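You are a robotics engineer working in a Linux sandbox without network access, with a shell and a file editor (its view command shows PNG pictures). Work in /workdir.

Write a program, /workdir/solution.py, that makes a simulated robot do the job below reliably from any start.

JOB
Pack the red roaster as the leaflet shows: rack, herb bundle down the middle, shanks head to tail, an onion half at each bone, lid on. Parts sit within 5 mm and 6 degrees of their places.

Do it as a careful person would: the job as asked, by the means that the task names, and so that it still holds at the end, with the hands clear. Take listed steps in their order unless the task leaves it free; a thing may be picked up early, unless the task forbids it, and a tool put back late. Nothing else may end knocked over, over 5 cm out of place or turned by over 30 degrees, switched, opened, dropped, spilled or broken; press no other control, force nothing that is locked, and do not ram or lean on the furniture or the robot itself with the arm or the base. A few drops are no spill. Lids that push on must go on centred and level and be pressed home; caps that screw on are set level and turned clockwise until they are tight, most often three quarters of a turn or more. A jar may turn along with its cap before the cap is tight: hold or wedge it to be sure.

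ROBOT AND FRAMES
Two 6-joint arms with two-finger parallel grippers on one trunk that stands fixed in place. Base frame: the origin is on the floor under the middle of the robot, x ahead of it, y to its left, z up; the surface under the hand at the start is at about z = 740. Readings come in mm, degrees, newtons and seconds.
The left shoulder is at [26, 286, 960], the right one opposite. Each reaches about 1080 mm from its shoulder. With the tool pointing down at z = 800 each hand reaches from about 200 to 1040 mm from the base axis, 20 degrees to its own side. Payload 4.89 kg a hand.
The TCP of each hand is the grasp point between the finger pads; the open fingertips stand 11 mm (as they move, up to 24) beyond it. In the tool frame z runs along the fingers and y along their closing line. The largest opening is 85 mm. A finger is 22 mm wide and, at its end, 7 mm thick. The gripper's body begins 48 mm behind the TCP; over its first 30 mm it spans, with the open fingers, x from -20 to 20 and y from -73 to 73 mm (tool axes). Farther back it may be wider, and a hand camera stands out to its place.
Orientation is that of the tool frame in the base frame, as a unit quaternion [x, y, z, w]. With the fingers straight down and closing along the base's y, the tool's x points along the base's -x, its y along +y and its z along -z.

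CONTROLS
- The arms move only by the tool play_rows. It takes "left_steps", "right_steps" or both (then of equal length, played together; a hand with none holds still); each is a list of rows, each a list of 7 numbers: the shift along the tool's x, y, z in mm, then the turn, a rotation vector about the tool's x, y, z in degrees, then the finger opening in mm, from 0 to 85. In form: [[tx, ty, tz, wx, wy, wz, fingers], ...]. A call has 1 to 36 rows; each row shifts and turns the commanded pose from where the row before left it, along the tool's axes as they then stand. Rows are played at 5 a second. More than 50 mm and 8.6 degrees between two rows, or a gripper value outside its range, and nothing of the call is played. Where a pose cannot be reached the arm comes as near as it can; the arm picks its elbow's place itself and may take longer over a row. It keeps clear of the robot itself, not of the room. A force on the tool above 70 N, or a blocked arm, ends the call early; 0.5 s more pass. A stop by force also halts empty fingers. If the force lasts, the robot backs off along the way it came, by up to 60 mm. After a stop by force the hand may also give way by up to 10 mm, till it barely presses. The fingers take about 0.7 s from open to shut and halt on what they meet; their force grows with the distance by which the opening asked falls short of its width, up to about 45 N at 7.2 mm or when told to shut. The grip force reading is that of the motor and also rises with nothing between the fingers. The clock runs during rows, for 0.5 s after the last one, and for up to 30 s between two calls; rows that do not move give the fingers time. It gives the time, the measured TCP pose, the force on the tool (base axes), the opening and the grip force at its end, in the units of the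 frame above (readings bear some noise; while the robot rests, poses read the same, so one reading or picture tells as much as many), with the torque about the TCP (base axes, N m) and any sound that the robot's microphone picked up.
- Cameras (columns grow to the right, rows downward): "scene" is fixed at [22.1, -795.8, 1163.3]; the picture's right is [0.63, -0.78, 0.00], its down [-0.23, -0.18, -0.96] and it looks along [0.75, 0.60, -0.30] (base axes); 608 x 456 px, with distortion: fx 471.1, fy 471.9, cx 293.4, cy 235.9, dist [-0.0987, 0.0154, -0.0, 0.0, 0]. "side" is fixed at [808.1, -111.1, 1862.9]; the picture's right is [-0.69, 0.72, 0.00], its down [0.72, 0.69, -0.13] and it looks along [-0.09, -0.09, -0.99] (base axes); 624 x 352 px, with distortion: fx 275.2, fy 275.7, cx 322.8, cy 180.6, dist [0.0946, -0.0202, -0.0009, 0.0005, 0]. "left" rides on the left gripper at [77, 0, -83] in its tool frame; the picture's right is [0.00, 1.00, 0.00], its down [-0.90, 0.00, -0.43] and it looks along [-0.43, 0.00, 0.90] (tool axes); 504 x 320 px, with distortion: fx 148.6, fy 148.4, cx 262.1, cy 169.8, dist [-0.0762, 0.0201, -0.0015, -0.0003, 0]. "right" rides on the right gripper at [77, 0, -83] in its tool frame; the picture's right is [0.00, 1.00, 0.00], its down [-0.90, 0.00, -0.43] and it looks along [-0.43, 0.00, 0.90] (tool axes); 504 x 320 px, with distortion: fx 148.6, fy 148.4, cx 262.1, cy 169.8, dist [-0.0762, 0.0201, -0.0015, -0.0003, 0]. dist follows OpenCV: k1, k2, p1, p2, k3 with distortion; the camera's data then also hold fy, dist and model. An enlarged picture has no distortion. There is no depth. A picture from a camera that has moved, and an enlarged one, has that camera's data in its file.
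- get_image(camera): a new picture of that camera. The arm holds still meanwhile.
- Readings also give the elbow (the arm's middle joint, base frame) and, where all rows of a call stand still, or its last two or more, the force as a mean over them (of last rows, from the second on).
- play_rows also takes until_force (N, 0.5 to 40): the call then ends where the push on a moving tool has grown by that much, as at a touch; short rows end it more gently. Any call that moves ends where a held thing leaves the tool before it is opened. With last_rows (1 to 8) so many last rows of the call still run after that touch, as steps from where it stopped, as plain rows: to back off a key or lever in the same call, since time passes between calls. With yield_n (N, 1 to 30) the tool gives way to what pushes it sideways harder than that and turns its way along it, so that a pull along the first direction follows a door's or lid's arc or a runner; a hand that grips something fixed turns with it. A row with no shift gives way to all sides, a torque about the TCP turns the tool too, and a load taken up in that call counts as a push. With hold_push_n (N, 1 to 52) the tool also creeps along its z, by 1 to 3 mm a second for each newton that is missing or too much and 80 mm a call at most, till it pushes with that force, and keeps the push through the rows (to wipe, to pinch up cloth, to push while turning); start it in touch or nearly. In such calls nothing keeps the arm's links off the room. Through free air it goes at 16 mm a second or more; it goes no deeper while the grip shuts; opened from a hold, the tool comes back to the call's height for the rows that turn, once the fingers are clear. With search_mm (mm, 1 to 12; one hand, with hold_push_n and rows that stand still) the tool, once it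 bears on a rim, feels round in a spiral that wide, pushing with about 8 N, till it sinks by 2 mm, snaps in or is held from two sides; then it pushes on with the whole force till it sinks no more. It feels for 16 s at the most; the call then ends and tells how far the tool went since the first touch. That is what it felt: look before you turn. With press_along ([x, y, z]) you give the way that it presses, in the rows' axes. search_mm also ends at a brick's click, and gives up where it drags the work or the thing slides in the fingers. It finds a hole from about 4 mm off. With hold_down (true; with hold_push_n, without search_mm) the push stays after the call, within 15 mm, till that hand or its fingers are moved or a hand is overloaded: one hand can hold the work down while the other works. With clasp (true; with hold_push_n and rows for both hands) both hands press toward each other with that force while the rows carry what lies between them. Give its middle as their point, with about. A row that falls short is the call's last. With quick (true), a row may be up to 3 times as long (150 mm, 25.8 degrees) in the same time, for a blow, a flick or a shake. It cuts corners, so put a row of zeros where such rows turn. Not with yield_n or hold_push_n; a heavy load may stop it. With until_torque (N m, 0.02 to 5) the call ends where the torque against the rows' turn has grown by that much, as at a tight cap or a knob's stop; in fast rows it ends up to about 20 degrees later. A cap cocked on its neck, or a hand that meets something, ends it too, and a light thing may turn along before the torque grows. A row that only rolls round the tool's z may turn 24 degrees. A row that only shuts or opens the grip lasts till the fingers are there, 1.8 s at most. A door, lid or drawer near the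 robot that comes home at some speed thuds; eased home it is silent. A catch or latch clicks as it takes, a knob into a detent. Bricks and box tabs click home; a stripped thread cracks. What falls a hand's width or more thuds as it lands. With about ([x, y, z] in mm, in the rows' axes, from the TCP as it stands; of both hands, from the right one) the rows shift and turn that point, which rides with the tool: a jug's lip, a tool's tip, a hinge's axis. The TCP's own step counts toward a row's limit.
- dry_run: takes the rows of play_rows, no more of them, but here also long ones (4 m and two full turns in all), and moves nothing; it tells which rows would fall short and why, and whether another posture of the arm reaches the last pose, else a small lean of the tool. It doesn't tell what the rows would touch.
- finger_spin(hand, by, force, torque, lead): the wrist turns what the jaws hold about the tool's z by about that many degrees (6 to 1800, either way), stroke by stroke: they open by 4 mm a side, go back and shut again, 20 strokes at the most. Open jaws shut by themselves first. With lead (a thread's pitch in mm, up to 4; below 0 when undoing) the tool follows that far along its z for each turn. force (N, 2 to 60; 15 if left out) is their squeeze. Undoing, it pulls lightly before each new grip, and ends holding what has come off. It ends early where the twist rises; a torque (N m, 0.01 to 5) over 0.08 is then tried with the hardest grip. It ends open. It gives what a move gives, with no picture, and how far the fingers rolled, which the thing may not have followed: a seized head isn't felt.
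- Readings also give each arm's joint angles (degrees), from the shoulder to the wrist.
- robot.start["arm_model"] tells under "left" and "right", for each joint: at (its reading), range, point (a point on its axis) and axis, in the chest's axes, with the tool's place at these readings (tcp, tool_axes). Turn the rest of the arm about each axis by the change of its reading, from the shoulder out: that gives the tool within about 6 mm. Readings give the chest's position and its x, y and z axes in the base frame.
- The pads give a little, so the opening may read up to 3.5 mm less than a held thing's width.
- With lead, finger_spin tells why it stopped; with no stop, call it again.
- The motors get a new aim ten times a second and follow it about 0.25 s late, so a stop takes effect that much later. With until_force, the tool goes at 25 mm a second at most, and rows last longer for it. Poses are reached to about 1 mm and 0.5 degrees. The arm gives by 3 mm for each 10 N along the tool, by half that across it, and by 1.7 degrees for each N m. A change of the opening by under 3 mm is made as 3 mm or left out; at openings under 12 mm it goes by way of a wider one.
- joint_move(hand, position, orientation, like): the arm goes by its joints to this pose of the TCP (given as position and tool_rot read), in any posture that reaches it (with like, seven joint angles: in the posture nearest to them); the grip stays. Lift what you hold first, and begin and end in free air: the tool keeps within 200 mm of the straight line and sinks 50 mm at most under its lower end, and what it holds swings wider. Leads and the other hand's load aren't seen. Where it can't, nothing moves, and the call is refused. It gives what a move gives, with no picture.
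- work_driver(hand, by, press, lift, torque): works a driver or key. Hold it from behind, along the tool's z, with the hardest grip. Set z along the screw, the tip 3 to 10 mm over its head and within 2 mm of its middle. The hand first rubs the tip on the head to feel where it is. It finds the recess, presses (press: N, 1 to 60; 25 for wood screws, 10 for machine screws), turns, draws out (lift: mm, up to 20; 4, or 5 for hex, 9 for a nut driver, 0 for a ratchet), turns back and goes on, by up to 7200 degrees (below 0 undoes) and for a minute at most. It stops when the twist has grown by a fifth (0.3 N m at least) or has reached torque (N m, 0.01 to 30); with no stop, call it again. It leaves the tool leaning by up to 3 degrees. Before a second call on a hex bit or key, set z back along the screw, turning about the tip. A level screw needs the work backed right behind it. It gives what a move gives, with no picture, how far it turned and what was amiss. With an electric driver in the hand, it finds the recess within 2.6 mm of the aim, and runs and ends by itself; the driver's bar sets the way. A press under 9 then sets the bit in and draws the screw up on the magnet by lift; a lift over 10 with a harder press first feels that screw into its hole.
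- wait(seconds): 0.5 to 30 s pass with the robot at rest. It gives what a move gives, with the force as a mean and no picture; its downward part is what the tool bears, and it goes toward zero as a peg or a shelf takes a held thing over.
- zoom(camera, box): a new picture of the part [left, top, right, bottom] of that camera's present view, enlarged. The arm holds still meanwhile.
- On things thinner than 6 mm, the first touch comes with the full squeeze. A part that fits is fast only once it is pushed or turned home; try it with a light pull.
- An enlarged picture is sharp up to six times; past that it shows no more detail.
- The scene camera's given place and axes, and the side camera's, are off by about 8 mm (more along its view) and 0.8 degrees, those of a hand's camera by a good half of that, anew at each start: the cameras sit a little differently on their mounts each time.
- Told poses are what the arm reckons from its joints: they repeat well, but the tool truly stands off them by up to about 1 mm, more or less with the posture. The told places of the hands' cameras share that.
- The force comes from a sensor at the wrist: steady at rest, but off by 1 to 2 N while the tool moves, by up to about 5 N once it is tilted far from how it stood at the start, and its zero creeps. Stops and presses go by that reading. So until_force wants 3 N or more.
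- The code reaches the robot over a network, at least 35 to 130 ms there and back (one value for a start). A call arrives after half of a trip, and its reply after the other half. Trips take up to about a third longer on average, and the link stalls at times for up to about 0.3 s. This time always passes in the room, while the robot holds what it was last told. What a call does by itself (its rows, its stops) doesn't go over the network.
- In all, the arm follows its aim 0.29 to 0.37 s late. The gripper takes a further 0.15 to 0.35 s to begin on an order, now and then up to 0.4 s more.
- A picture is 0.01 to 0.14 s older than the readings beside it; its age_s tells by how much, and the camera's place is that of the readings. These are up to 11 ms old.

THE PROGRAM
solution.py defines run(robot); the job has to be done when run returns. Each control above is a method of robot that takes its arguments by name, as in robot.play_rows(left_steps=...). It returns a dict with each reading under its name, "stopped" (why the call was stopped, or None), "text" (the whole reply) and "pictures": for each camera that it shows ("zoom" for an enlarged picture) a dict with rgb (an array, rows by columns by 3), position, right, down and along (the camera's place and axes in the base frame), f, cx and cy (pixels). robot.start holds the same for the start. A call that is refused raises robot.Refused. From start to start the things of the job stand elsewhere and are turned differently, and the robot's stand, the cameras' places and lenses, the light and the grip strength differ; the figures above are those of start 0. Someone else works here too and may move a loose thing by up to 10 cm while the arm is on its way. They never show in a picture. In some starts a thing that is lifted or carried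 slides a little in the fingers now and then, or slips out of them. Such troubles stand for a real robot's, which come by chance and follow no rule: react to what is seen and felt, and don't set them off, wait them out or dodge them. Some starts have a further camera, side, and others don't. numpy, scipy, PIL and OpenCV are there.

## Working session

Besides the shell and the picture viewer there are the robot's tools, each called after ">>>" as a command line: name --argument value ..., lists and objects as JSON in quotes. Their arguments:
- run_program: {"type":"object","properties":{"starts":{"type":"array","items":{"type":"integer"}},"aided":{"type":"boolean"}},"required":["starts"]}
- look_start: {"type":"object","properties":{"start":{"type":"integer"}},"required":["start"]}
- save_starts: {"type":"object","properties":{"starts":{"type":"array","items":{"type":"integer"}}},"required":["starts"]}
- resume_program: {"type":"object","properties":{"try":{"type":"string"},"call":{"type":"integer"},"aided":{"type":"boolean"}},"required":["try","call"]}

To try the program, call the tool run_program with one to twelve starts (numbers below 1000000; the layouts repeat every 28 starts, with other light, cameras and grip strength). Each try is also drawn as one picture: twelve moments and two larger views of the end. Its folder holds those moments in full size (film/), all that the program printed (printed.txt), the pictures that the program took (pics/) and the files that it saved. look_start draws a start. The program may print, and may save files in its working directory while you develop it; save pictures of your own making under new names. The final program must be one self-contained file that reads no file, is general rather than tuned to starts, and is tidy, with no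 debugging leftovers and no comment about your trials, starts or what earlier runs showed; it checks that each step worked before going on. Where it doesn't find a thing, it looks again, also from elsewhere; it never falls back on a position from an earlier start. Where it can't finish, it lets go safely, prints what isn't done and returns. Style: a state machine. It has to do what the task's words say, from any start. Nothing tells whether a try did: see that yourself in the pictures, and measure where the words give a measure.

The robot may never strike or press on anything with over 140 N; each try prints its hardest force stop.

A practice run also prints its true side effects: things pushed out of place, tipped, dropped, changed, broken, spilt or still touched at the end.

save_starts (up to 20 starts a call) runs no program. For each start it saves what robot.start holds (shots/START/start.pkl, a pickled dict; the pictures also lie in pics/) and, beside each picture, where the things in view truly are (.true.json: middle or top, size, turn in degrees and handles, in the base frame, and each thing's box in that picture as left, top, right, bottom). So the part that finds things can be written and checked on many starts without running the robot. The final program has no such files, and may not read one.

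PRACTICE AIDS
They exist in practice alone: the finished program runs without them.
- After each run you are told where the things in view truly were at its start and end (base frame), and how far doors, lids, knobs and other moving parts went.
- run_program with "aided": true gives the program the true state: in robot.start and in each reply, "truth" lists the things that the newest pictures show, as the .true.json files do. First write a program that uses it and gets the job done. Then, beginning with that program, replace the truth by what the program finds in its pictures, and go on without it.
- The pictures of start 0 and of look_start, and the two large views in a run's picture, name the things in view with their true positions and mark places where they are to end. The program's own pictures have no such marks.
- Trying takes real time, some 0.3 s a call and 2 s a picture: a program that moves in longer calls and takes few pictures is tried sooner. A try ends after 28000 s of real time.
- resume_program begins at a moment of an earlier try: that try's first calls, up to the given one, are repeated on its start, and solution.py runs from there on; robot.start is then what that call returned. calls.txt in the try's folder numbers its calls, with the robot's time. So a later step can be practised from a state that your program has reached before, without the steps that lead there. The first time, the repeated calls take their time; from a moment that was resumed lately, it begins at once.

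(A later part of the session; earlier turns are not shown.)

>>> run_program --starts '[1,3,9,10,64,30]' --aided true

```text
start 1: the program ran to its end; ended at 526 s after 288 calls; force stops 0; side effects: none; picture: runs/020_start1/film.png
truly, at the start (base frame, mm): red roaster middle [720.0, -330.0, 784.0], turned -94.0 degrees; roasting rack middle [751.0, -132.0, 771.0], turned -92.0 degrees; seared lamb shank middle [614.0, 116.0, 778.0], turned -180.0 degrees; red onion half middle [773.0, 90.0, 766.0], turned -87.0 degrees; seared lamb shank middle [625.0, 26.0, 778.0], turned 175.0 degrees; red onion half middle [750.0, 18.0, 766.0], turned -170.0 degrees; herb bundle middle [894.0, 18.0, 761.0], turned -41.0 degrees; red roaster lid middle [735.0, -537.0, 770.0], turned -90.0 degrees; white prep board middle [745.0, 49.0, 746.0], turned -87.0 degrees
truly, at the end (base frame, mm): red roaster middle [720.0, -330.0, 784.0], turned -94.0 degrees; roasting rack middle [751.0, -132.0, 771.0], turned -92.0 degrees; seared lamb shank middle [614.0, 116.0, 778.0], turned -180.0 degrees; red onion half middle [773.0, 90.0, 766.0], turned -87.0 degrees; seared lamb shank middle [625.0, 26.0, 778.0], turned 175.0 degrees; red onion half middle [750.0, 18.0, 766.0], turned -170.0 degrees; herb bundle middle [893.0, 17.0, 761.0], turned -41.0 degrees; red roaster lid middle [735.0, -537.0, 770.0], turned -90.0 degrees; white prep board middle [745.0, 49.0, 746.0], turned -87.0 degrees; leaflet middle [1026.0, -352.0, 873.0], turned -99.0 degrees
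left shut 0.0 25.8 25.9 right shut 0.0 36.0 34.8

start 3: the program ran to its end; ended at 526 s after 284 calls; force stops 0; side effects: none; picture: runs/020_start3/film.png
truly, at the start (base frame, mm): red roaster middle [841.0, -236.0, 784.0], turned -88.0 degrees; roasting rack middle [855.0, -44.0, 771.0], turned -90.0 degrees; seared lamb shank middle [752.0, 197.0, 778.0], turned 165.0 degrees; red onion half middle [865.0, 192.0, 766.0], turned -90.0 degrees; seared lamb shank middle [743.0, 114.0, 778.0], turned 0.0 degrees; red onion half middle [859.0, 97.0, 766.0], turned 151.0 degrees; herb bundle middle [971.0, 204.0, 761.0], turned -59.0 degrees; red roaster lid middle [802.0, -441.0, 770.0], turned -89.0 degrees
truly, at the end (base frame, mm): red roaster middle [841.0, -236.0, 784.0], turned -88.0 degrees; roasting rack middle [855.0, -44.0, 771.0], turned -90.0 degrees; seared lamb shank middle [752.0, 197.0, 778.0], turned 165.0 degrees; red onion half middle [865.0, 192.0, 766.0], turned -90.0 degrees; seared lamb shank middle [743.0, 114.0, 778.0], turned 0.0 degrees; red onion half middle [859.0, 97.0, 766.0], turned 151.0 degrees; herb bundle middle [972.0, 205.0, 761.0], turned -59.0 degrees; red roaster lid middle [802.0, -441.0, 770.0], turned -89.0 degrees; white prep board middle [835.0, 153.0, 746.0], turned -90.0 degrees; leaflet middle [1165.0, -197.0, 873.0], turned -96.0 degrees
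left shut 0.0 33.2 33.8 right shut 0.0 23.7 24.0

start 9: the program ran to its end; ended at 523 s after 284 calls; force stops 0; side effects: none; picture: runs/020_start9/film.png
truly, at the start (base frame, mm): red roaster middle [754.0, -318.0, 784.0], turned -90.0 degrees; roasting rack middle [783.0, -128.0, 771.0], turned -91.0 degrees; seared lamb shank middle [696.0, 95.0, 778.0], turned 0.0 degrees; red onion half middle [800.0, 92.0, 766.0], turned 2.0 degrees; seared lamb shank middle [696.0, 17.0, 778.0], turned 0.0 degrees; red onion half middle [818.0, 17.0, 766.0], turned -90.0 degrees; herb bundle middle [942.0, 58.0, 761.0], turned -55.0 degrees; red roaster lid middle [824.0, -527.0, 770.0], turned -87.0 degrees; white prep board middle [788.0, 56.0, 746.0], turned -90.0 degrees
truly, at the end (base frame, mm): red roaster middle [754.0, -318.0, 784.0], turned -90.0 degrees; roasting rack middle [783.0, -128.0, 771.0], turned -91.0 degrees; seared lamb shank middle [696.0, 95.0, 778.0], turned 0.0 degrees; red onion half middle [800.0, 92.0, 766.0], turned 2.0 degrees; seared lamb shank middle [696.0, 17.0, 778.0], turned 0.0 degrees; red onion half middle [818.0, 17.0, 766.0], turned -90.0 degrees; herb bundle middle [942.0, 60.0, 761.0], turned -55.0 degrees; red roaster lid middle [824.0, -527.0, 770.0], turned -87.0 degrees; white prep board middle [788.0, 56.0, 746.0], turned -90.0 degrees; leaflet middle [1109.0, -285.0, 873.0], turned -87.0 degrees
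left shut 0.0 28.4 29.3 right shut 0.0 32.0 32.3

start 10: the program ran to its end; ended at 524 s after 272 calls; force stops 0; side effects: none; picture: runs/020_start10/film.png
truly, at the start (base frame, mm): red roaster middle [779.0, -176.0, 784.0], turned -90.0 degrees; roasting rack middle [805.0, 15.0, 771.0], turned -93.0 degrees; seared lamb shank middle [717.0, 237.0, 778.0], turned 166.0 degrees; red onion half middle [845.0, 254.0, 766.0], turned -70.0 degrees; seared lamb shank middle [762.0, 152.0, 778.0], turned -1.0 degrees; red onion half middle [908.0, 157.0, 766.0], turned 146.0 degrees; herb bundle middle [924.0, 267.0, 761.0], turned 38.0 degrees; red roaster lid middle [800.0, -388.0, 770.0], turned -85.0 degrees
truly, at the end (base frame, mm): red roaster middle [779.0, -176.0, 784.0], turned -90.0 degrees; roasting rack middle [805.0, 15.0, 771.0], turned -93.0 degrees; seared lamb shank middle [717.0, 237.0, 778.0], turned 166.0 degrees; red onion half middle [845.0, 254.0, 766.0], turned -70.0 degrees; seared lamb shank middle [762.0, 152.0, 778.0], turned -1.0 degrees; red onion half middle [908.0, 157.0, 766.0], turned 146.0 degrees; herb bundle middle [925.0, 266.0, 761.0], turned 38.0 degrees; red roaster lid middle [800.0, -388.0, 770.0], turned -85.0 degrees; white prep board middle [840.0, 196.0, 746.0], turned -89.0 degrees
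left shut 0.0 23.3 23.6 right shut 0.0 16.3 16.3

start 64: the program ran to its end; ended at 523 s after 278 calls; force stops 0; side effects: none; picture: runs/020_start64/film.png
truly, at the start (base frame, mm): red roaster middle [753.0, -274.0, 784.0], turned -92.0 degrees; roasting rack middle [805.0, -65.0, 771.0], turned -92.0 degrees; seared lamb shank middle [653.0, 221.0, 762.0], turned -7.0 degrees; red onion half middle [802.0, 170.0, 766.0], turned -165.0 degrees; seared lamb shank middle [693.0, 64.0, 778.0], turned 0.0 degrees; red onion half middle [815.0, 64.0, 766.0], turned -90.0 degrees; herb bundle middle [941.0, 150.0, 761.0], turned -135.0 degrees; red roaster lid middle [761.0, -482.0, 770.0], turned -90.0 degrees; white prep board middle [785.0, 103.0, 746.0], turned -90.0 degrees
truly, at the end (base frame, mm): red roaster middle [753.0, -274.0, 784.0], turned -92.0 degrees; roasting rack middle [805.0, -65.0, 771.0], turned -92.0 degrees; seared lamb shank middle [653.0, 221.0, 762.0], turned -7.0 degrees; red onion half middle [802.0, 170.0, 766.0], turned -165.0 degrees; seared lamb shank middle [693.0, 64.0, 778.0], turned 0.0 degrees; red onion half middle [815.0, 64.0, 766.0], turned -90.0 degrees; herb bundle middle [940.0, 152.0, 761.0], turned -135.0 degrees; red roaster lid middle [761.0, -482.0, 770.0], turned -90.0 degrees; white prep board middle [785.0, 103.0, 746.0], turned -90.0 degrees; leaflet middle [1095.0, -180.0, 873.0], turned -87.0 degrees
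left shut 0.0 32.2 32.5 right shut 0.0 27.0 27.2

start 30: the program ran to its end; ended at 525 s after 264 calls; force stops 0; side effects: none; picture: runs/020_start30/film.png
truly, at the start (base frame, mm): red roaster middle [718.0, -278.0, 784.0], turned -90.0 degrees; roasting rack middle [669.0, -90.0, 771.0], turned -89.0 degrees; seared lamb shank middle [685.0, 231.0, 762.0], turned 155.0 degrees; red onion half middle [775.0, 140.0, 766.0], turned -88.0 degrees; seared lamb shank middle [656.0, 57.0, 778.0], turned 2.0 degrees; red onion half middle [759.0, 44.0, 766.0], turned -91.0 degrees; herb bundle middle [914.0, 136.0, 761.0], turned -112.0 degrees; red roaster lid middle [754.0, -501.0, 770.0], turned -91.0 degrees; white prep board middle [746.0, 100.0, 746.0], turned -88.0 degrees
truly, at the end (base frame, mm): red roaster middle [718.0, -278.0, 784.0], turned -90.0 degrees; roasting rack middle [669.0, -90.0, 771.0], turned -89.0 degrees; seared lamb shank middle [685.0, 231.0, 762.0], turned 155.0 degrees; red onion half middle [775.0, 140.0, 766.0], turned -88.0 degrees; seared lamb shank middle [656.0, 57.0, 778.0], turned 2.0 degrees; red onion half middle [759.0, 44.0, 766.0], turned -91.0 degrees; herb bundle middle [914.0, 136.0, 761.0], turned -112.0 degrees; red roaster lid middle [754.0, -501.0, 770.0], turned -91.0 degrees; white prep board middle [746.0, 100.0, 746.0], turned -88.0 degrees
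left shut 0.0 24.2 24.0 right shut 0.0 26.6 26.2
```

```bash
cd /workdir && ls && wc -l src/* && cat build.sh && cat src/a_base.py
```

```text
__pycache__
build.sh
dev
pics
runs
shots
solution.py
src
src_v0
start0
tab.py
  365 src/a_base.py
  212 src/b_vision.py
  429 src/c_shapes.py
  118 src/d_plan.py
  461 src/e_job.py
 1585 total
#!/bin/bash
cd /workdir; cat src/a_base.py src/b_vision.py src/c_shapes.py src/d_plan.py src/e_job.py > solution.py
[ "$1" = dev ] && cat dev/log.py >> solution.py
python3 -m py_compile solution.py && wc -l solution.py
"""Pack the red roaster as its leaflet shows: rack, herb bundle, shanks, onion halves, lid.

Both hand cameras are calibrated on the holes of the rack. Every part is found by fitting its
shape to pictures from these cameras, taken with a grasp that keeps the gripper off its
neighbours, watched in the hand, set down and measured again. Food that the right arm cannot
take straight to its place is first put on a free spot of the table and stood upright there.

Lengths are in mm, angles in degrees, and a pose is a 4 x 4 matrix.
"""
import copy
import functools
import itertools
from collections import namedtuple

import cv2
import numpy as np
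from scipy.ndimage import gaussian_filter1d, map_coordinates
from scipy.optimize import least_squares
from scipy.spatial import cKDTree
from scipy.spatial.transform import Rotation


# ---------------------------------------------------------------------------------------------
# Poses

def shift(x, y, z):
    pose = np.eye(4)
    pose[:3, 3] = x, y, z
    return pose


def twist(vector):
    """The pose of a shift (first three numbers) and a rotation vector (last three)."""
    pose = shift(*vector[:3])
    pose[:3, :3] = cv2.Rodrigues(np.radians(np.asarray(vector[3:6], float)))[0]
    return pose


def untwist(pose):
    return np.r_[pose[:3, 3], Rotation.from_matrix(pose[:3, :3]).as_rotvec(degrees=True)]


def turn_x(angle):
    return twist((0, 0, 0, angle, 0, 0))


def turn_y(angle):
    return twist((0, 0, 0, 0, angle, 0))


def turn_z(angle):
    return twist((0, 0, 0, 0, 0, angle))


def level(x, y, z, yaw=0.0):
    return shift(x, y, z) @ turn_z(yaw)


def placed(pose, position):
    """The orientation of pose, at another position."""
    pose = pose.copy()
    pose[:3, 3] = position
    return pose


def inverse(pose):
    return np.linalg.inv(pose)


def apply(pose, points):
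    return np.asarray(points, float) @ pose[:3, :3].T + pose[:3, 3]


def wrap(angle, period=360.0):
    return (angle + period / 2) % period - period / 2


def yaw_of(pose):
    return np.degrees(np.arctan2(pose[1, 0], pose[0, 0]))


def roll_of(pose):
    return np.degrees(np.arctan2(pose[2, 1], pose[2, 2]))


def pitch_of(pose):
    return -np.degrees(np.arcsin(np.clip(pose[2, 0], -1, 1)))


def tilt_of(pose):
    return np.degrees(np.arccos(np.clip(pose[2, 2], -1, 1)))


def unit(vectors):
    return vectors / np.maximum(np.linalg.norm(vectors, axis=-1, keepdims=True), 1e-9)


def gap(a, b):
    """How far apart two poses are in the plane of the table."""
    return float(np.linalg.norm(a[:2, 3] - b[:2, 3]))


def oval(half_x, half_y, power, count):
    """Points round a superellipse."""
    angle = np.linspace(0, 2 * np.pi, count, endpoint=False)
    x, y = half_x * np.cos(angle), half_y * np.sin(angle)
    size = (np.abs(x / half_x) ** power + np.abs(y / half_y) ** power) ** (1 / power)
    return np.c_[x / size, y / size, np.zeros(count)]


# ---------------------------------------------------------------------------------------------
# The gripper, in the tool frame

DOWN = turn_y(180)


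def fingertip(opening):
    """How far the fingertips stand beyond the TCP."""
    return np.sqrt(57.5 ** 2 - (opening / 2 - 5.5) ** 2) - 33.0


def finger_blocks(opening):
    """The links of one finger as convex blocks: half their width in x, and corners in y, z."""
    inner, tip, closed = opening / 2, fingertip(opening), 85.0 - opening
    knuckle = (inner + 31, tip - 47)
    crank = (68 - 0.0013 * closed ** 2, -87.5 + 0.3 * closed)
    return [
        (11.0, [(inner, tip), (inner + 7.5, tip), (inner + 7.5, tip - 37.5), (inner, tip - 37.5)]),
        (7.5, [(inner + 7, tip - 6.5), (inner + 13.5, tip - 6.5), (inner + 13.5, tip - 38),
               (inner + 7, tip - 38)]),
        (14.0, [(inner + 4, tip - 39), knuckle, crank, (19, -83), (7, -80), (inner, tip - 46)]),
        (19.5, [(0.7 * inner + 9, tip - 60), (19, -83), (7, -80), (0.7 * inner - 3, tip - 60)]),
        (15.0, [(0, -48), (17, -48), (42, -84), (0, -84)]),
    ]


# ---------------------------------------------------------------------------------------------
# Pictures

class View:
    """One enlarged picture from a hand camera."""

    def __init__(self, picture, arm):
        self.rgb = np.asarray(picture["rgb"])
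        self.focal, self.centre = picture["f"], np.array([picture["cx"], picture["cy"]])
        self.told = camera_pose(picture)
        self.tool = self.told @ inverse(arm.camera)
        self.opening = arm.opening
        self.size = np.array(self.rgb.shape[1::-1])
        self.colour = cv2.GaussianBlur(self.rgb.astype(np.float32), (0, 0), 0.7)
        self.remount(arm.mount)

    def remount(self, mount):
        """Use this correction of the camera's told pose; mark what the fingers leave in sight."""
        self.pose = self.told @ mount
        self.eye = self.pose[:3, 3]
        self.free = np.ones(self.rgb.shape[:2], np.uint8)
        for half, corners in finger_blocks(self.opening):
            block = np.array([(x + dx, y + dy, z + dz) for y, z in corners for x in (-half, half)
                              for dx, dy, dz in 1.5 * np.r_[np.eye(3), -np.eye(3)]])
            for side in (1, -1):
                fill_hull(self.free, self.project(apply(self.tool, block * [1, side, 1])), 0)

    def project(self, points, pose=None):
        pose = self.pose if pose is None else pose
        local = (points - pose[:3, 3]) @ pose[:3, :3]
        return self.focal * local[..., :2] / np.maximum(local[..., 2:], 5.0) + self.centre

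    def rays(self, pixels):
        flat = (np.asarray(pixels, float) - self.centre) / self.focal
        return flat @ self.pose[:3, :2].T + self.pose[:3, 2]

    def on_plane(self, pixels, z):
        rays = self.rays(pixels)
        return self.eye + rays * (z - self.eye[2]) / np.minimum(rays[..., 2:], -1e-3)

    def mm_per_pixel(self, points):
        return (points - self.eye) @ self.pose[:3, 2] / self.focal

    def sees(self, pixels):
        return sample(self.free, pixels, order=0) > 0

    def cast(self):
        """The hues of the palest parts of the picture, which should be grey."""
        pale = self.colour.min(2)
        return np.array(hues(np.median(self.colour[pale >= np.percentile(pale, 70)], 0)))


def camera_pose(picture):
    pose = shift(*picture["position"])
    axes = np.array([picture["right"], picture["down"], picture["along"]], float).T
    pose[:3, :3] = Rotation.from_matrix(axes).as_matrix()
    return pose


def sample(image, pixels, order=1):
    """The values of an image at these pixels, zero outside it."""
    if image.ndim == 3:
        return np.stack([sample(image[..., k], pixels) for k in range(image.shape[2])], -1)
    return map_coordinates(image, [pixels[..., 1], pixels[..., 0]], order=order)


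def fill_hull(image, pixels, value):
    corners = np.round(np.clip(pixels, -2e4, 2e4) * 8).astype(np.int32)
    cv2.fillConvexPoly(image, cv2.convexHull(corners), value, shift=3)


# ---------------------------------------------------------------------------------------------
# The arms

TABLE = 740.0
TRAVEL = TABLE + 170.0      # height of the TCP at which a hand and its load pass over everything


class Retry(Exception):
    """The step did not go as planned: look afresh and do it again."""


class GiveUp(Exception):
    """The job cannot be finished."""


class Arm:
    """Moves one arm and takes its pictures."""

    def __init__(self, robot, name):
        self.robot, self.name = robot, name
        self.side = 1 if name == "left" else -1
        self.reading = robot.start
        self.shoulder = np.add(robot.start["chest position"],
                               robot.start["arm_model"][name]["point"][0])
        picture = robot.start["pictures"][name]
        self.camera = inverse(self.pose) @ camera_pose(picture)
        self.lens = picture["f"], np.array([picture["cx"], picture["cy"]])
        self.frame = np.array(np.shape(picture["rgb"])[1::-1])
        self.mount = np.eye(4)
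        self.asked = 85.0

    @property
    def pose(self):
        pose = shift(*self.reading[self.name + "_position"])
        pose[:3, :3] = Rotation.from_quat(self.reading[self.name + "_tool_rot"]).as_matrix()
        return pose

    @property
    def opening(self):
        return self.reading[self.name + "_width"]

    @property
    def squeeze(self):
        return self.reading[self.name + "_finger_force"]

    def bearing(self, point):
        """The direction from the shoulder to a point."""
        return np.degrees(np.arctan2(*(point - self.shoulder)[1::-1]))

    def reach(self, pose):
        """What is left of the arm's reach (mm) and the last joint's angle, at a tool pose."""
        axis = pose[:3, 2]
        wrist = pose[:3, 3] - 242.0 * axis - self.shoulder
        heading = np.arctan2(wrist[1], wrist[0]) + self.side * np.arcsin(
            134.0 / max(np.hypot(wrist[0], wrist[1]), 135.0))
        ahead = np.array([np.cos(heading), np.sin(heading), 0.0])
        link = unit(np.array([-axis[2] * ahead[0], -axis[2] * ahead[1], axis @ ahead]))
        elbow_span = wrist - 100.0 * link
        spin = np.arctan2(pose[:3, 1] @ link, -pose[:3, 0] @ link)
        return 816.0 - np.hypot(elbow_span @ ahead, elbow_span[2]), -np.degrees(spin)

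    def reaches(self, pose, margin=6.0):
        spare, spin = self.reach(pose)
        return spare > margin and abs(spin) < 168.0

    def path(self, start, goal, step, turn):
        """Poses along a straight way on which the last joint keeps within its range."""
        def split(pose):
            lean = np.cross([0, 0, -1.0], pose[:3, 2])
            lean = unit(lean) * np.degrees(np.arccos(np.clip(-pose[2, 2], -1, 1)))
            yaw = yaw_of(twist(np.r_[0, 0, 0, -lean]) @ pose @ DOWN)
            usual = self.bearing(pose[:3, 3]) + self.reach(pose)[1]
            return np.r_[pose[:3, 3], lean, usual + wrap(yaw - usual)]

        first, last = split(start), split(goal)
        change = last - first
        angle = np.hypot(np.linalg.norm(change[3:6]), change[6]) + 0.2 * np.linalg.norm(change[3:6])
        count = int(max(1, np.ceil(np.linalg.norm(change[:3]) / step), np.ceil(angle / turn)))
        return [twist(q[:6]) @ turn_z(q[6]) @ DOWN for q in np.linspace(first, last, count + 1)[1:]]

    def play(self, poses, **options):
        """Play rows through these poses. Returns why the arm stopped early, or None."""
        poses = [self.pose] + list(poses)
        rows = [[*map(float, untwist(inverse(a) @ b)), float(self.asked)]
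                for a, b in zip(poses, poses[1:])]
        for first in range(0, len(rows), 36):
            steps = {self.name + "_steps": rows[first:first + 36]}
            self.reading = self.robot.play_rows(**steps, **options)
            if self.reading["stopped"]:
                return self.reading["stopped"]
        return None

    def move(self, *goals, step=45.0, turn=7.5, **options):
        poses = [self.pose]
        for goal in goals:
            poses += self.path(poses[-1], goal, step, turn)
        return self.play(poses[1:], **options)

    def go(self, *goals, **options):
        """A move that nothing should stop."""
        reason = self.move(*goals, **options)
        if reason:
            raise Retry(reason)

    def park(self):
        self.go(level(430, self.side * 480, 1060) @ DOWN)

    def fingers(self, opening):
        self.asked = float(np.clip(opening, 0.0, 85.0))
        rows = [[0.0] * 6 + [self.asked]] * 3
        self.reading = self.robot.play_rows(**{self.name + "_steps": rows})

    def within_reach(self, pose):
        """The pose, drawn toward the shoulder as far as the arm needs."""
        for _ in range(40):
            spare = self.reach(pose)[0]
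            if spare > 6.0:
                break
            pose = shift(*unit(self.shoulder - pose[:3, 3])[:2] * (8.0 - spare), 0) @ pose
        return pose

    def picture(self, points):
        """An enlarged picture that holds these points."""
        local = apply(inverse(self.pose @ self.camera @ self.mount), points)
        pixels = self.lens[0] * local[:, :2] / np.maximum(local[:, 2:], 5.0) + self.lens[1]
        low, high = np.clip([pixels.min(0), pixels.max(0)], 0, self.frame)
        half = self.frame / 2 * np.clip(((high - low) / self.frame).max(), 1 / 6, 1.0)
        middle = np.clip((low + high) / 2, half, self.frame - half)
        box = [int(round(edge)) for edge in (*(middle - half), *(middle + half))]
        return View(self.robot.zoom(camera=self.name, box=box)["pictures"]["zoom"], self)

    def viewpoint(self, point, distance, slant=8.0, aside=0.0, swing=0.0):
        """A tool pose from which the camera sees a point clear of the fingers.

        The camera stands back from the point by the angle slant, and more where the reach needs
        it. aside moves it sideways by an angle, and swing turns the whole round the point.
        """
        point = np.asarray(point, float)
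        bearing = self.bearing(point) + self.side * 9.0
        for extra in range(0, 400, 4):
            back = min(slant + extra, 52.0)
            ease = max(0.0, 1 - max(0, extra - 20) / 60)
            frame = level(*point, bearing + swing * ease)
            away = distance + max(0, slant + extra - 52.0) * 4
            eye = apply(frame @ turn_y(-back) @ turn_x(-aside), [0, 0, away])
            pose = frame @ turn_y(min(0.0, 13.0 - back)) @ DOWN
            pose = placed(pose, eye - pose[:3, :3] @ self.camera[:3, 3])
            pose[2, 3] = max(pose[2, 3], TRAVEL - 25.0)
            if self.reaches(pose, 12.0):
                break
        return self.within_reach(pose)


def ball(point, radius, rise=None):
    """Points round a place, to frame a picture with."""
    rise = radius if rise is None else rise
    ring = oval(radius, radius, 2, 12) + np.asarray(point, float)
    return np.r_[ring, [np.add(point, [0, 0, rise]), np.add(point, [0, 0, -rise])]]
```

```bash
cd /workdir && cat src/b_vision.py
```

```text
# ---------------------------------------------------------------------------------------------
# Fitting a pose to what is seen

LOOSE = (40, 40, 40, 40, 40, 40)        # how far a fit may leave its first guess, in the part's axes
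FLAT = (40, 40, 0.05, 0.02, 0.02, 40)


def sight_planes(view, pixels, normals):
    """The planes through the camera and these short lines in its picture: normals and offsets."""
    along = np.c_[-normals[:, 1], normals[:, 0]]
    planes = unit(np.cross(view.rays(pixels), view.rays(pixels + along)))
    return planes, planes @ view.eye


def settle(pose, points, planes, offsets, guess, leeway, scale):
    """The pose that lays the part's points into their planes. Also gives each point's miss."""
    stiff = 1 / np.square(leeway)
    for _ in range(4):
        miss = (apply(pose, points) * planes).sum(1) - offsets
        local = planes @ pose[:3, :3]
        slope = np.c_[local, np.radians(np.cross(points, local))]
        weight = 0.25 / (1 + (miss / scale) ** 2) ** 2
        step = np.linalg.solve((slope.T * weight) @ slope + np.diag(stiff),
                               -(slope.T * weight) @ miss - stiff * untwist(inverse(guess) @ pose))
        pose = pose @ twist(step)
    return pose, (apply(pose, points) * planes).sum(1) - offsets


def find_edges(shape, view, points, normals, span):
    """Where the picture turns from strong colour to pale, within span mm along each normal."""
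    pixels = view.project(points)
    offsets = np.linspace(-span - 3, span + 3, 61)
    pace = offsets[1] - offsets[0]
    per_mm = normals / view.mm_per_pixel(points)[:, None]
    probes = pixels[:, None] + per_mm[:, None] * offsets[:, None]
    profile = shape.pallor(sample(view.colour, probes))
    blur = max(0.8, span / 6, np.median(view.mm_per_pixel(points))) / pace
    rise = gaussian_filter1d(profile, blur, order=1, mode="nearest") * blur * 2.5
    contrast = rise / (gaussian_filter1d(profile, blur, mode="nearest") + 10)
    hidden = gaussian_filter1d(1.0 - view.sees(probes), blur, mode="nearest") > 0.05
    peak = (rise >= np.roll(rise, 1, 1)) & (rise > np.roll(rise, -1, 1))
    usable = peak & ~hidden & (np.abs(offsets) <= span)
    best = np.argmax(usable * contrast * np.exp(-0.5 * (offsets / span) ** 2), 1).clip(1, 59)
    row = np.arange(len(points))
    before, top, after = (rise[row, best + k] for k in (-1, 0, 1))
    fine = (0.5 * (before - after) / np.minimum(before - 2 * top + after, -1e-6)).clip(-1, 1)
    found = usable[row, best] & (contrast[row, best] > 0.22)
    return pixels + per_mm * (offsets[best] + fine * pace)[:, None], found, ~hidden[:, 30]


def fit_outline(shape, views, guess, leeway, spans):
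    """Fit a shape's outline to pictures. Gives the pose and the share of the outline that fits."""
    pose, share = guess, 0.0
    for span in spans:
        points, planes, offsets, in_sight = [], [], [], 0
        for view in views:
            outline, normals = shape.outline(view, pose)
            if len(outline) < 5:
                continue
            pixels, found, visible = find_edges(shape, view, apply(pose, outline), normals, span)
            plane, offset = sight_planes(view, pixels[found], normals[found])
            points.append(outline[found])
            planes.append(plane)
            offsets.append(offset)
            in_sight += (visible | found).sum()
        if sum(map(len, points)) < 15:
            return pose, 0.0
        pose, miss = settle(pose, np.concatenate(points), np.concatenate(planes),
                            np.concatenate(offsets), guess, leeway, max(1.2, span / 2))
        share = (np.abs(miss) < shape.slack).sum() / max(in_sight, 40)
    return pose, share


def rectify(view, frame, half, pace):
    """The picture as it lies on a frame's x-y plane, and which of its pixels were in sight."""
    x, y = (np.arange(-size, size + pace / 2, pace) for size in half)
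    points = apply(frame, np.stack([*np.meshgrid(x, y), np.zeros((len(y), len(x)))], -1))
    pixels = view.project(points).astype(np.float32)
    fine = pace / max(view.mm_per_pixel(frame[:3, 3]), 0.05)
    colour = cv2.GaussianBlur(view.colour, (0, 0), fine / 2) if fine > 2 else view.colour
    image = cv2.remap(colour, pixels, None, cv2.INTER_LINEAR, borderMode=cv2.BORDER_REPLICATE)
    return image, cv2.remap(view.free, pixels, None, cv2.INTER_NEAREST) > 0, points


def hues(colour):
    """How much more red, and more blue, than green there is, as logarithms."""
    logs = np.log(colour + 6.0)
    return logs[..., 0] - logs[..., 1], logs[..., 2] - logs[..., 1]


def ramp(value, low, high):
    return np.clip((value - low) / (high - low), 0, 1)


# ---------------------------------------------------------------------------------------------
# The rack, known by its holes. Its frame lies in the top of its plate, x along its length.

HOLE_PITCH = (17.74, 17.64)
HOLES = np.array([(i, j) for i in range(-5, 6) for j in range(-3, 4)
                  if abs(i) + abs(j) <= 6 and (j or abs(i) < 4)])
PLATE = 9.2                 # top of the plate over the rack's feet


def hole_spots(view, frame, half):
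    """The middles of dark dots that are a hole's size on this plane."""
    pace = 0.6
    image, in_sight, points = rectify(view, frame, half, pace)
    shade = np.log(image.mean(2) + 8)
    ring = cv2.circle(np.zeros((21, 21), np.uint8), (10, 10), 10, 1, 1)
    depth = cv2.erode(cv2.GaussianBlur(shade, (0, 0), 1.2), ring) - cv2.GaussianBlur(shade, (0, 0), 2)
    clear = cv2.erode(in_sight.astype(np.uint8), ring, borderValue=0) > 0
    peaks = (depth == cv2.dilate(depth, np.ones((15, 15)))) & (depth > 0.1) & clear
    grid = np.stack(np.mgrid[-8:9, -8:9][::-1], -1)
    spots = []
    for row, column in zip(*np.nonzero(peaks)):
        patch = shade[row - 8:row + 9, column - 8:column + 9]
        dark = np.clip((shade[row, column] - patch) / depth[row, column] + 0.75, 0, 0.4)
        dark *= np.linalg.norm(grid, axis=-1) < 8.5
        middle = (dark[..., None] * grid).sum((0, 1)) / dark.sum() * pace
        spots.append(points[row, column] + frame[:3, :2] @ middle)
    return np.reshape(spots, (-1, 3))


def largest_lattice(spots):
    """The largest square grid among plane points: its cells and the points that fill them."""
    best = np.zeros((0, 2), int), np.zeros(0, int)
    if len(spots) < 12:
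        return best
    tree = cKDTree(spots)
    for seed in range(len(spots)):
        step = spots[tree.query(spots[seed], 2)[1][1]] - spots[seed]
        miss, near = tree.query(spots[seed] + [-step[1], step[0]])
        if seed in best[1] or miss > 3 or not 13 < np.linalg.norm(step) < 24:
            continue
        mapping = np.r_[np.c_[step, spots[near] - spots[seed], spots[seed]], [[0, 0, 1]]]
        for size in (1, 2, 3, 5, 7, 10):
            cells = np.array(list(itertools.product(range(-size, size + 1), repeat=2)))
            miss, index = tree.query(cv2.perspectiveTransform(cells[None] * 1.0, mapping)[0])
            cells, index = cells[miss < 3], index[miss < 3]
            mapping = cv2.findHomography(cells * 1.0, spots[index])[0] if len(cells) > 5 else None
            if mapping is None:
                break
        if mapping is not None and len(cells) == len(set(index)) > len(best[0]):
            best = cells, index
    return best


def hole_points(cells):
    return np.c_[cells * HOLE_PITCH, np.zeros(len(cells))]


def fit_holes(sightings, guess, leeway=LOOSE):
    """The rack's pose from sightings (view, holes, their pixels), and which holes fit it."""
    planes, offsets = zip(*(sight_planes(view, pixels, np.tile(normal, (len(pixels), 1)))
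                            for normal in np.eye(2) for view, _, pixels in sightings))
    points = np.concatenate([holes for _, holes, _ in sightings] * 2)
    pose = guess
    for scale in (30, 3, 0.7):
        pose, miss = settle(pose, points, np.concatenate(planes), np.concatenate(offsets),
                            guess, leeway, scale)
    return pose, np.hypot(*miss.reshape(2, -1)) < 1.5


def find_holes(view, frame, half):
    """Search a plane for the rack. Gives its pose, the holes seen and their pixels, or None."""
    spots = hole_spots(view, frame, half)
    cells, index = largest_lattice(apply(inverse(frame), spots)[:, :2])
    if len(cells) < 24:
        return None
    known = set(map(tuple, HOLES))
    layouts = [turned - np.round(turned.mean(0)).astype(int) + offset
               for turned in (cells, cells[:, ::-1] * [1, -1])
               for offset in itertools.product(range(-3, 4), repeat=2)]
    hits = [np.array([tuple(cell) in known for cell in layout]) for layout in layouts]
    best = np.argmax([hit.sum() - 0.01 * np.abs(layout.mean(0)).sum()
                      for hit, layout in zip(hits, layouts)])
    points, spots = hole_points(layouts[best][hits[best]]), spots[index[hits[best]]]
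    axes = np.linalg.lstsq(np.c_[points[:, :2], np.ones(len(points))], spots, rcond=None)[0]
    guess = level(*axes[2], np.degrees(np.arctan2(axes[0, 1], axes[0, 0])))
    pose, good = fit_holes([(view, points, view.project(spots))], guess)
    points, pixels = points[good], view.project(spots[good])
    if abs(yaw_of(pose)) > 90:
        pose, points = pose @ turn_z(180), -points
    return (pose, points, pixels) if len(points) >= 24 and pose[2, 3] > TABLE - 25 else None


def calibrate(sightings):
    """The camera's true place on its mount, from pictures of the rack lying flat on the table.

    Gives the correction, the rack's pose and the largest mean miss of any picture, in mm.
    """
    def rack_at(q):
        return level(q[0], q[1], TABLE + PLATE + q[2], q[3])

    def misses(q):
        for view, points, pixels in sightings:
            world = apply(rack_at(q), points)
            yield (view.project(world, view.told @ twist(q[4:])) - pixels) * view.mm_per_pixel(
                world)[:, None]

    def residuals(q):
        doubts = np.r_[q[2] / 0.3, q[4:7] / 6.0, q[7:] / 0.7]
        return np.r_[np.concatenate(list(misses(q))).ravel(), doubts]

    view, points, pixels = sightings[0]
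    flat = np.linalg.lstsq(np.c_[points[:, :2], np.ones(len(points))],
                           view.on_plane(pixels, TABLE + PLATE), rcond=None)[0]
    first = np.r_[flat[2, :2], 0, np.degrees(np.arctan2(flat[0, 1], flat[0, 0])), np.zeros(6)]
    q = least_squares(residuals, first, loss="soft_l1", f_scale=1.0).x
    return twist(q[4:]), rack_at(q), max(np.linalg.norm(miss, axis=1).mean() for miss in misses(q))
```

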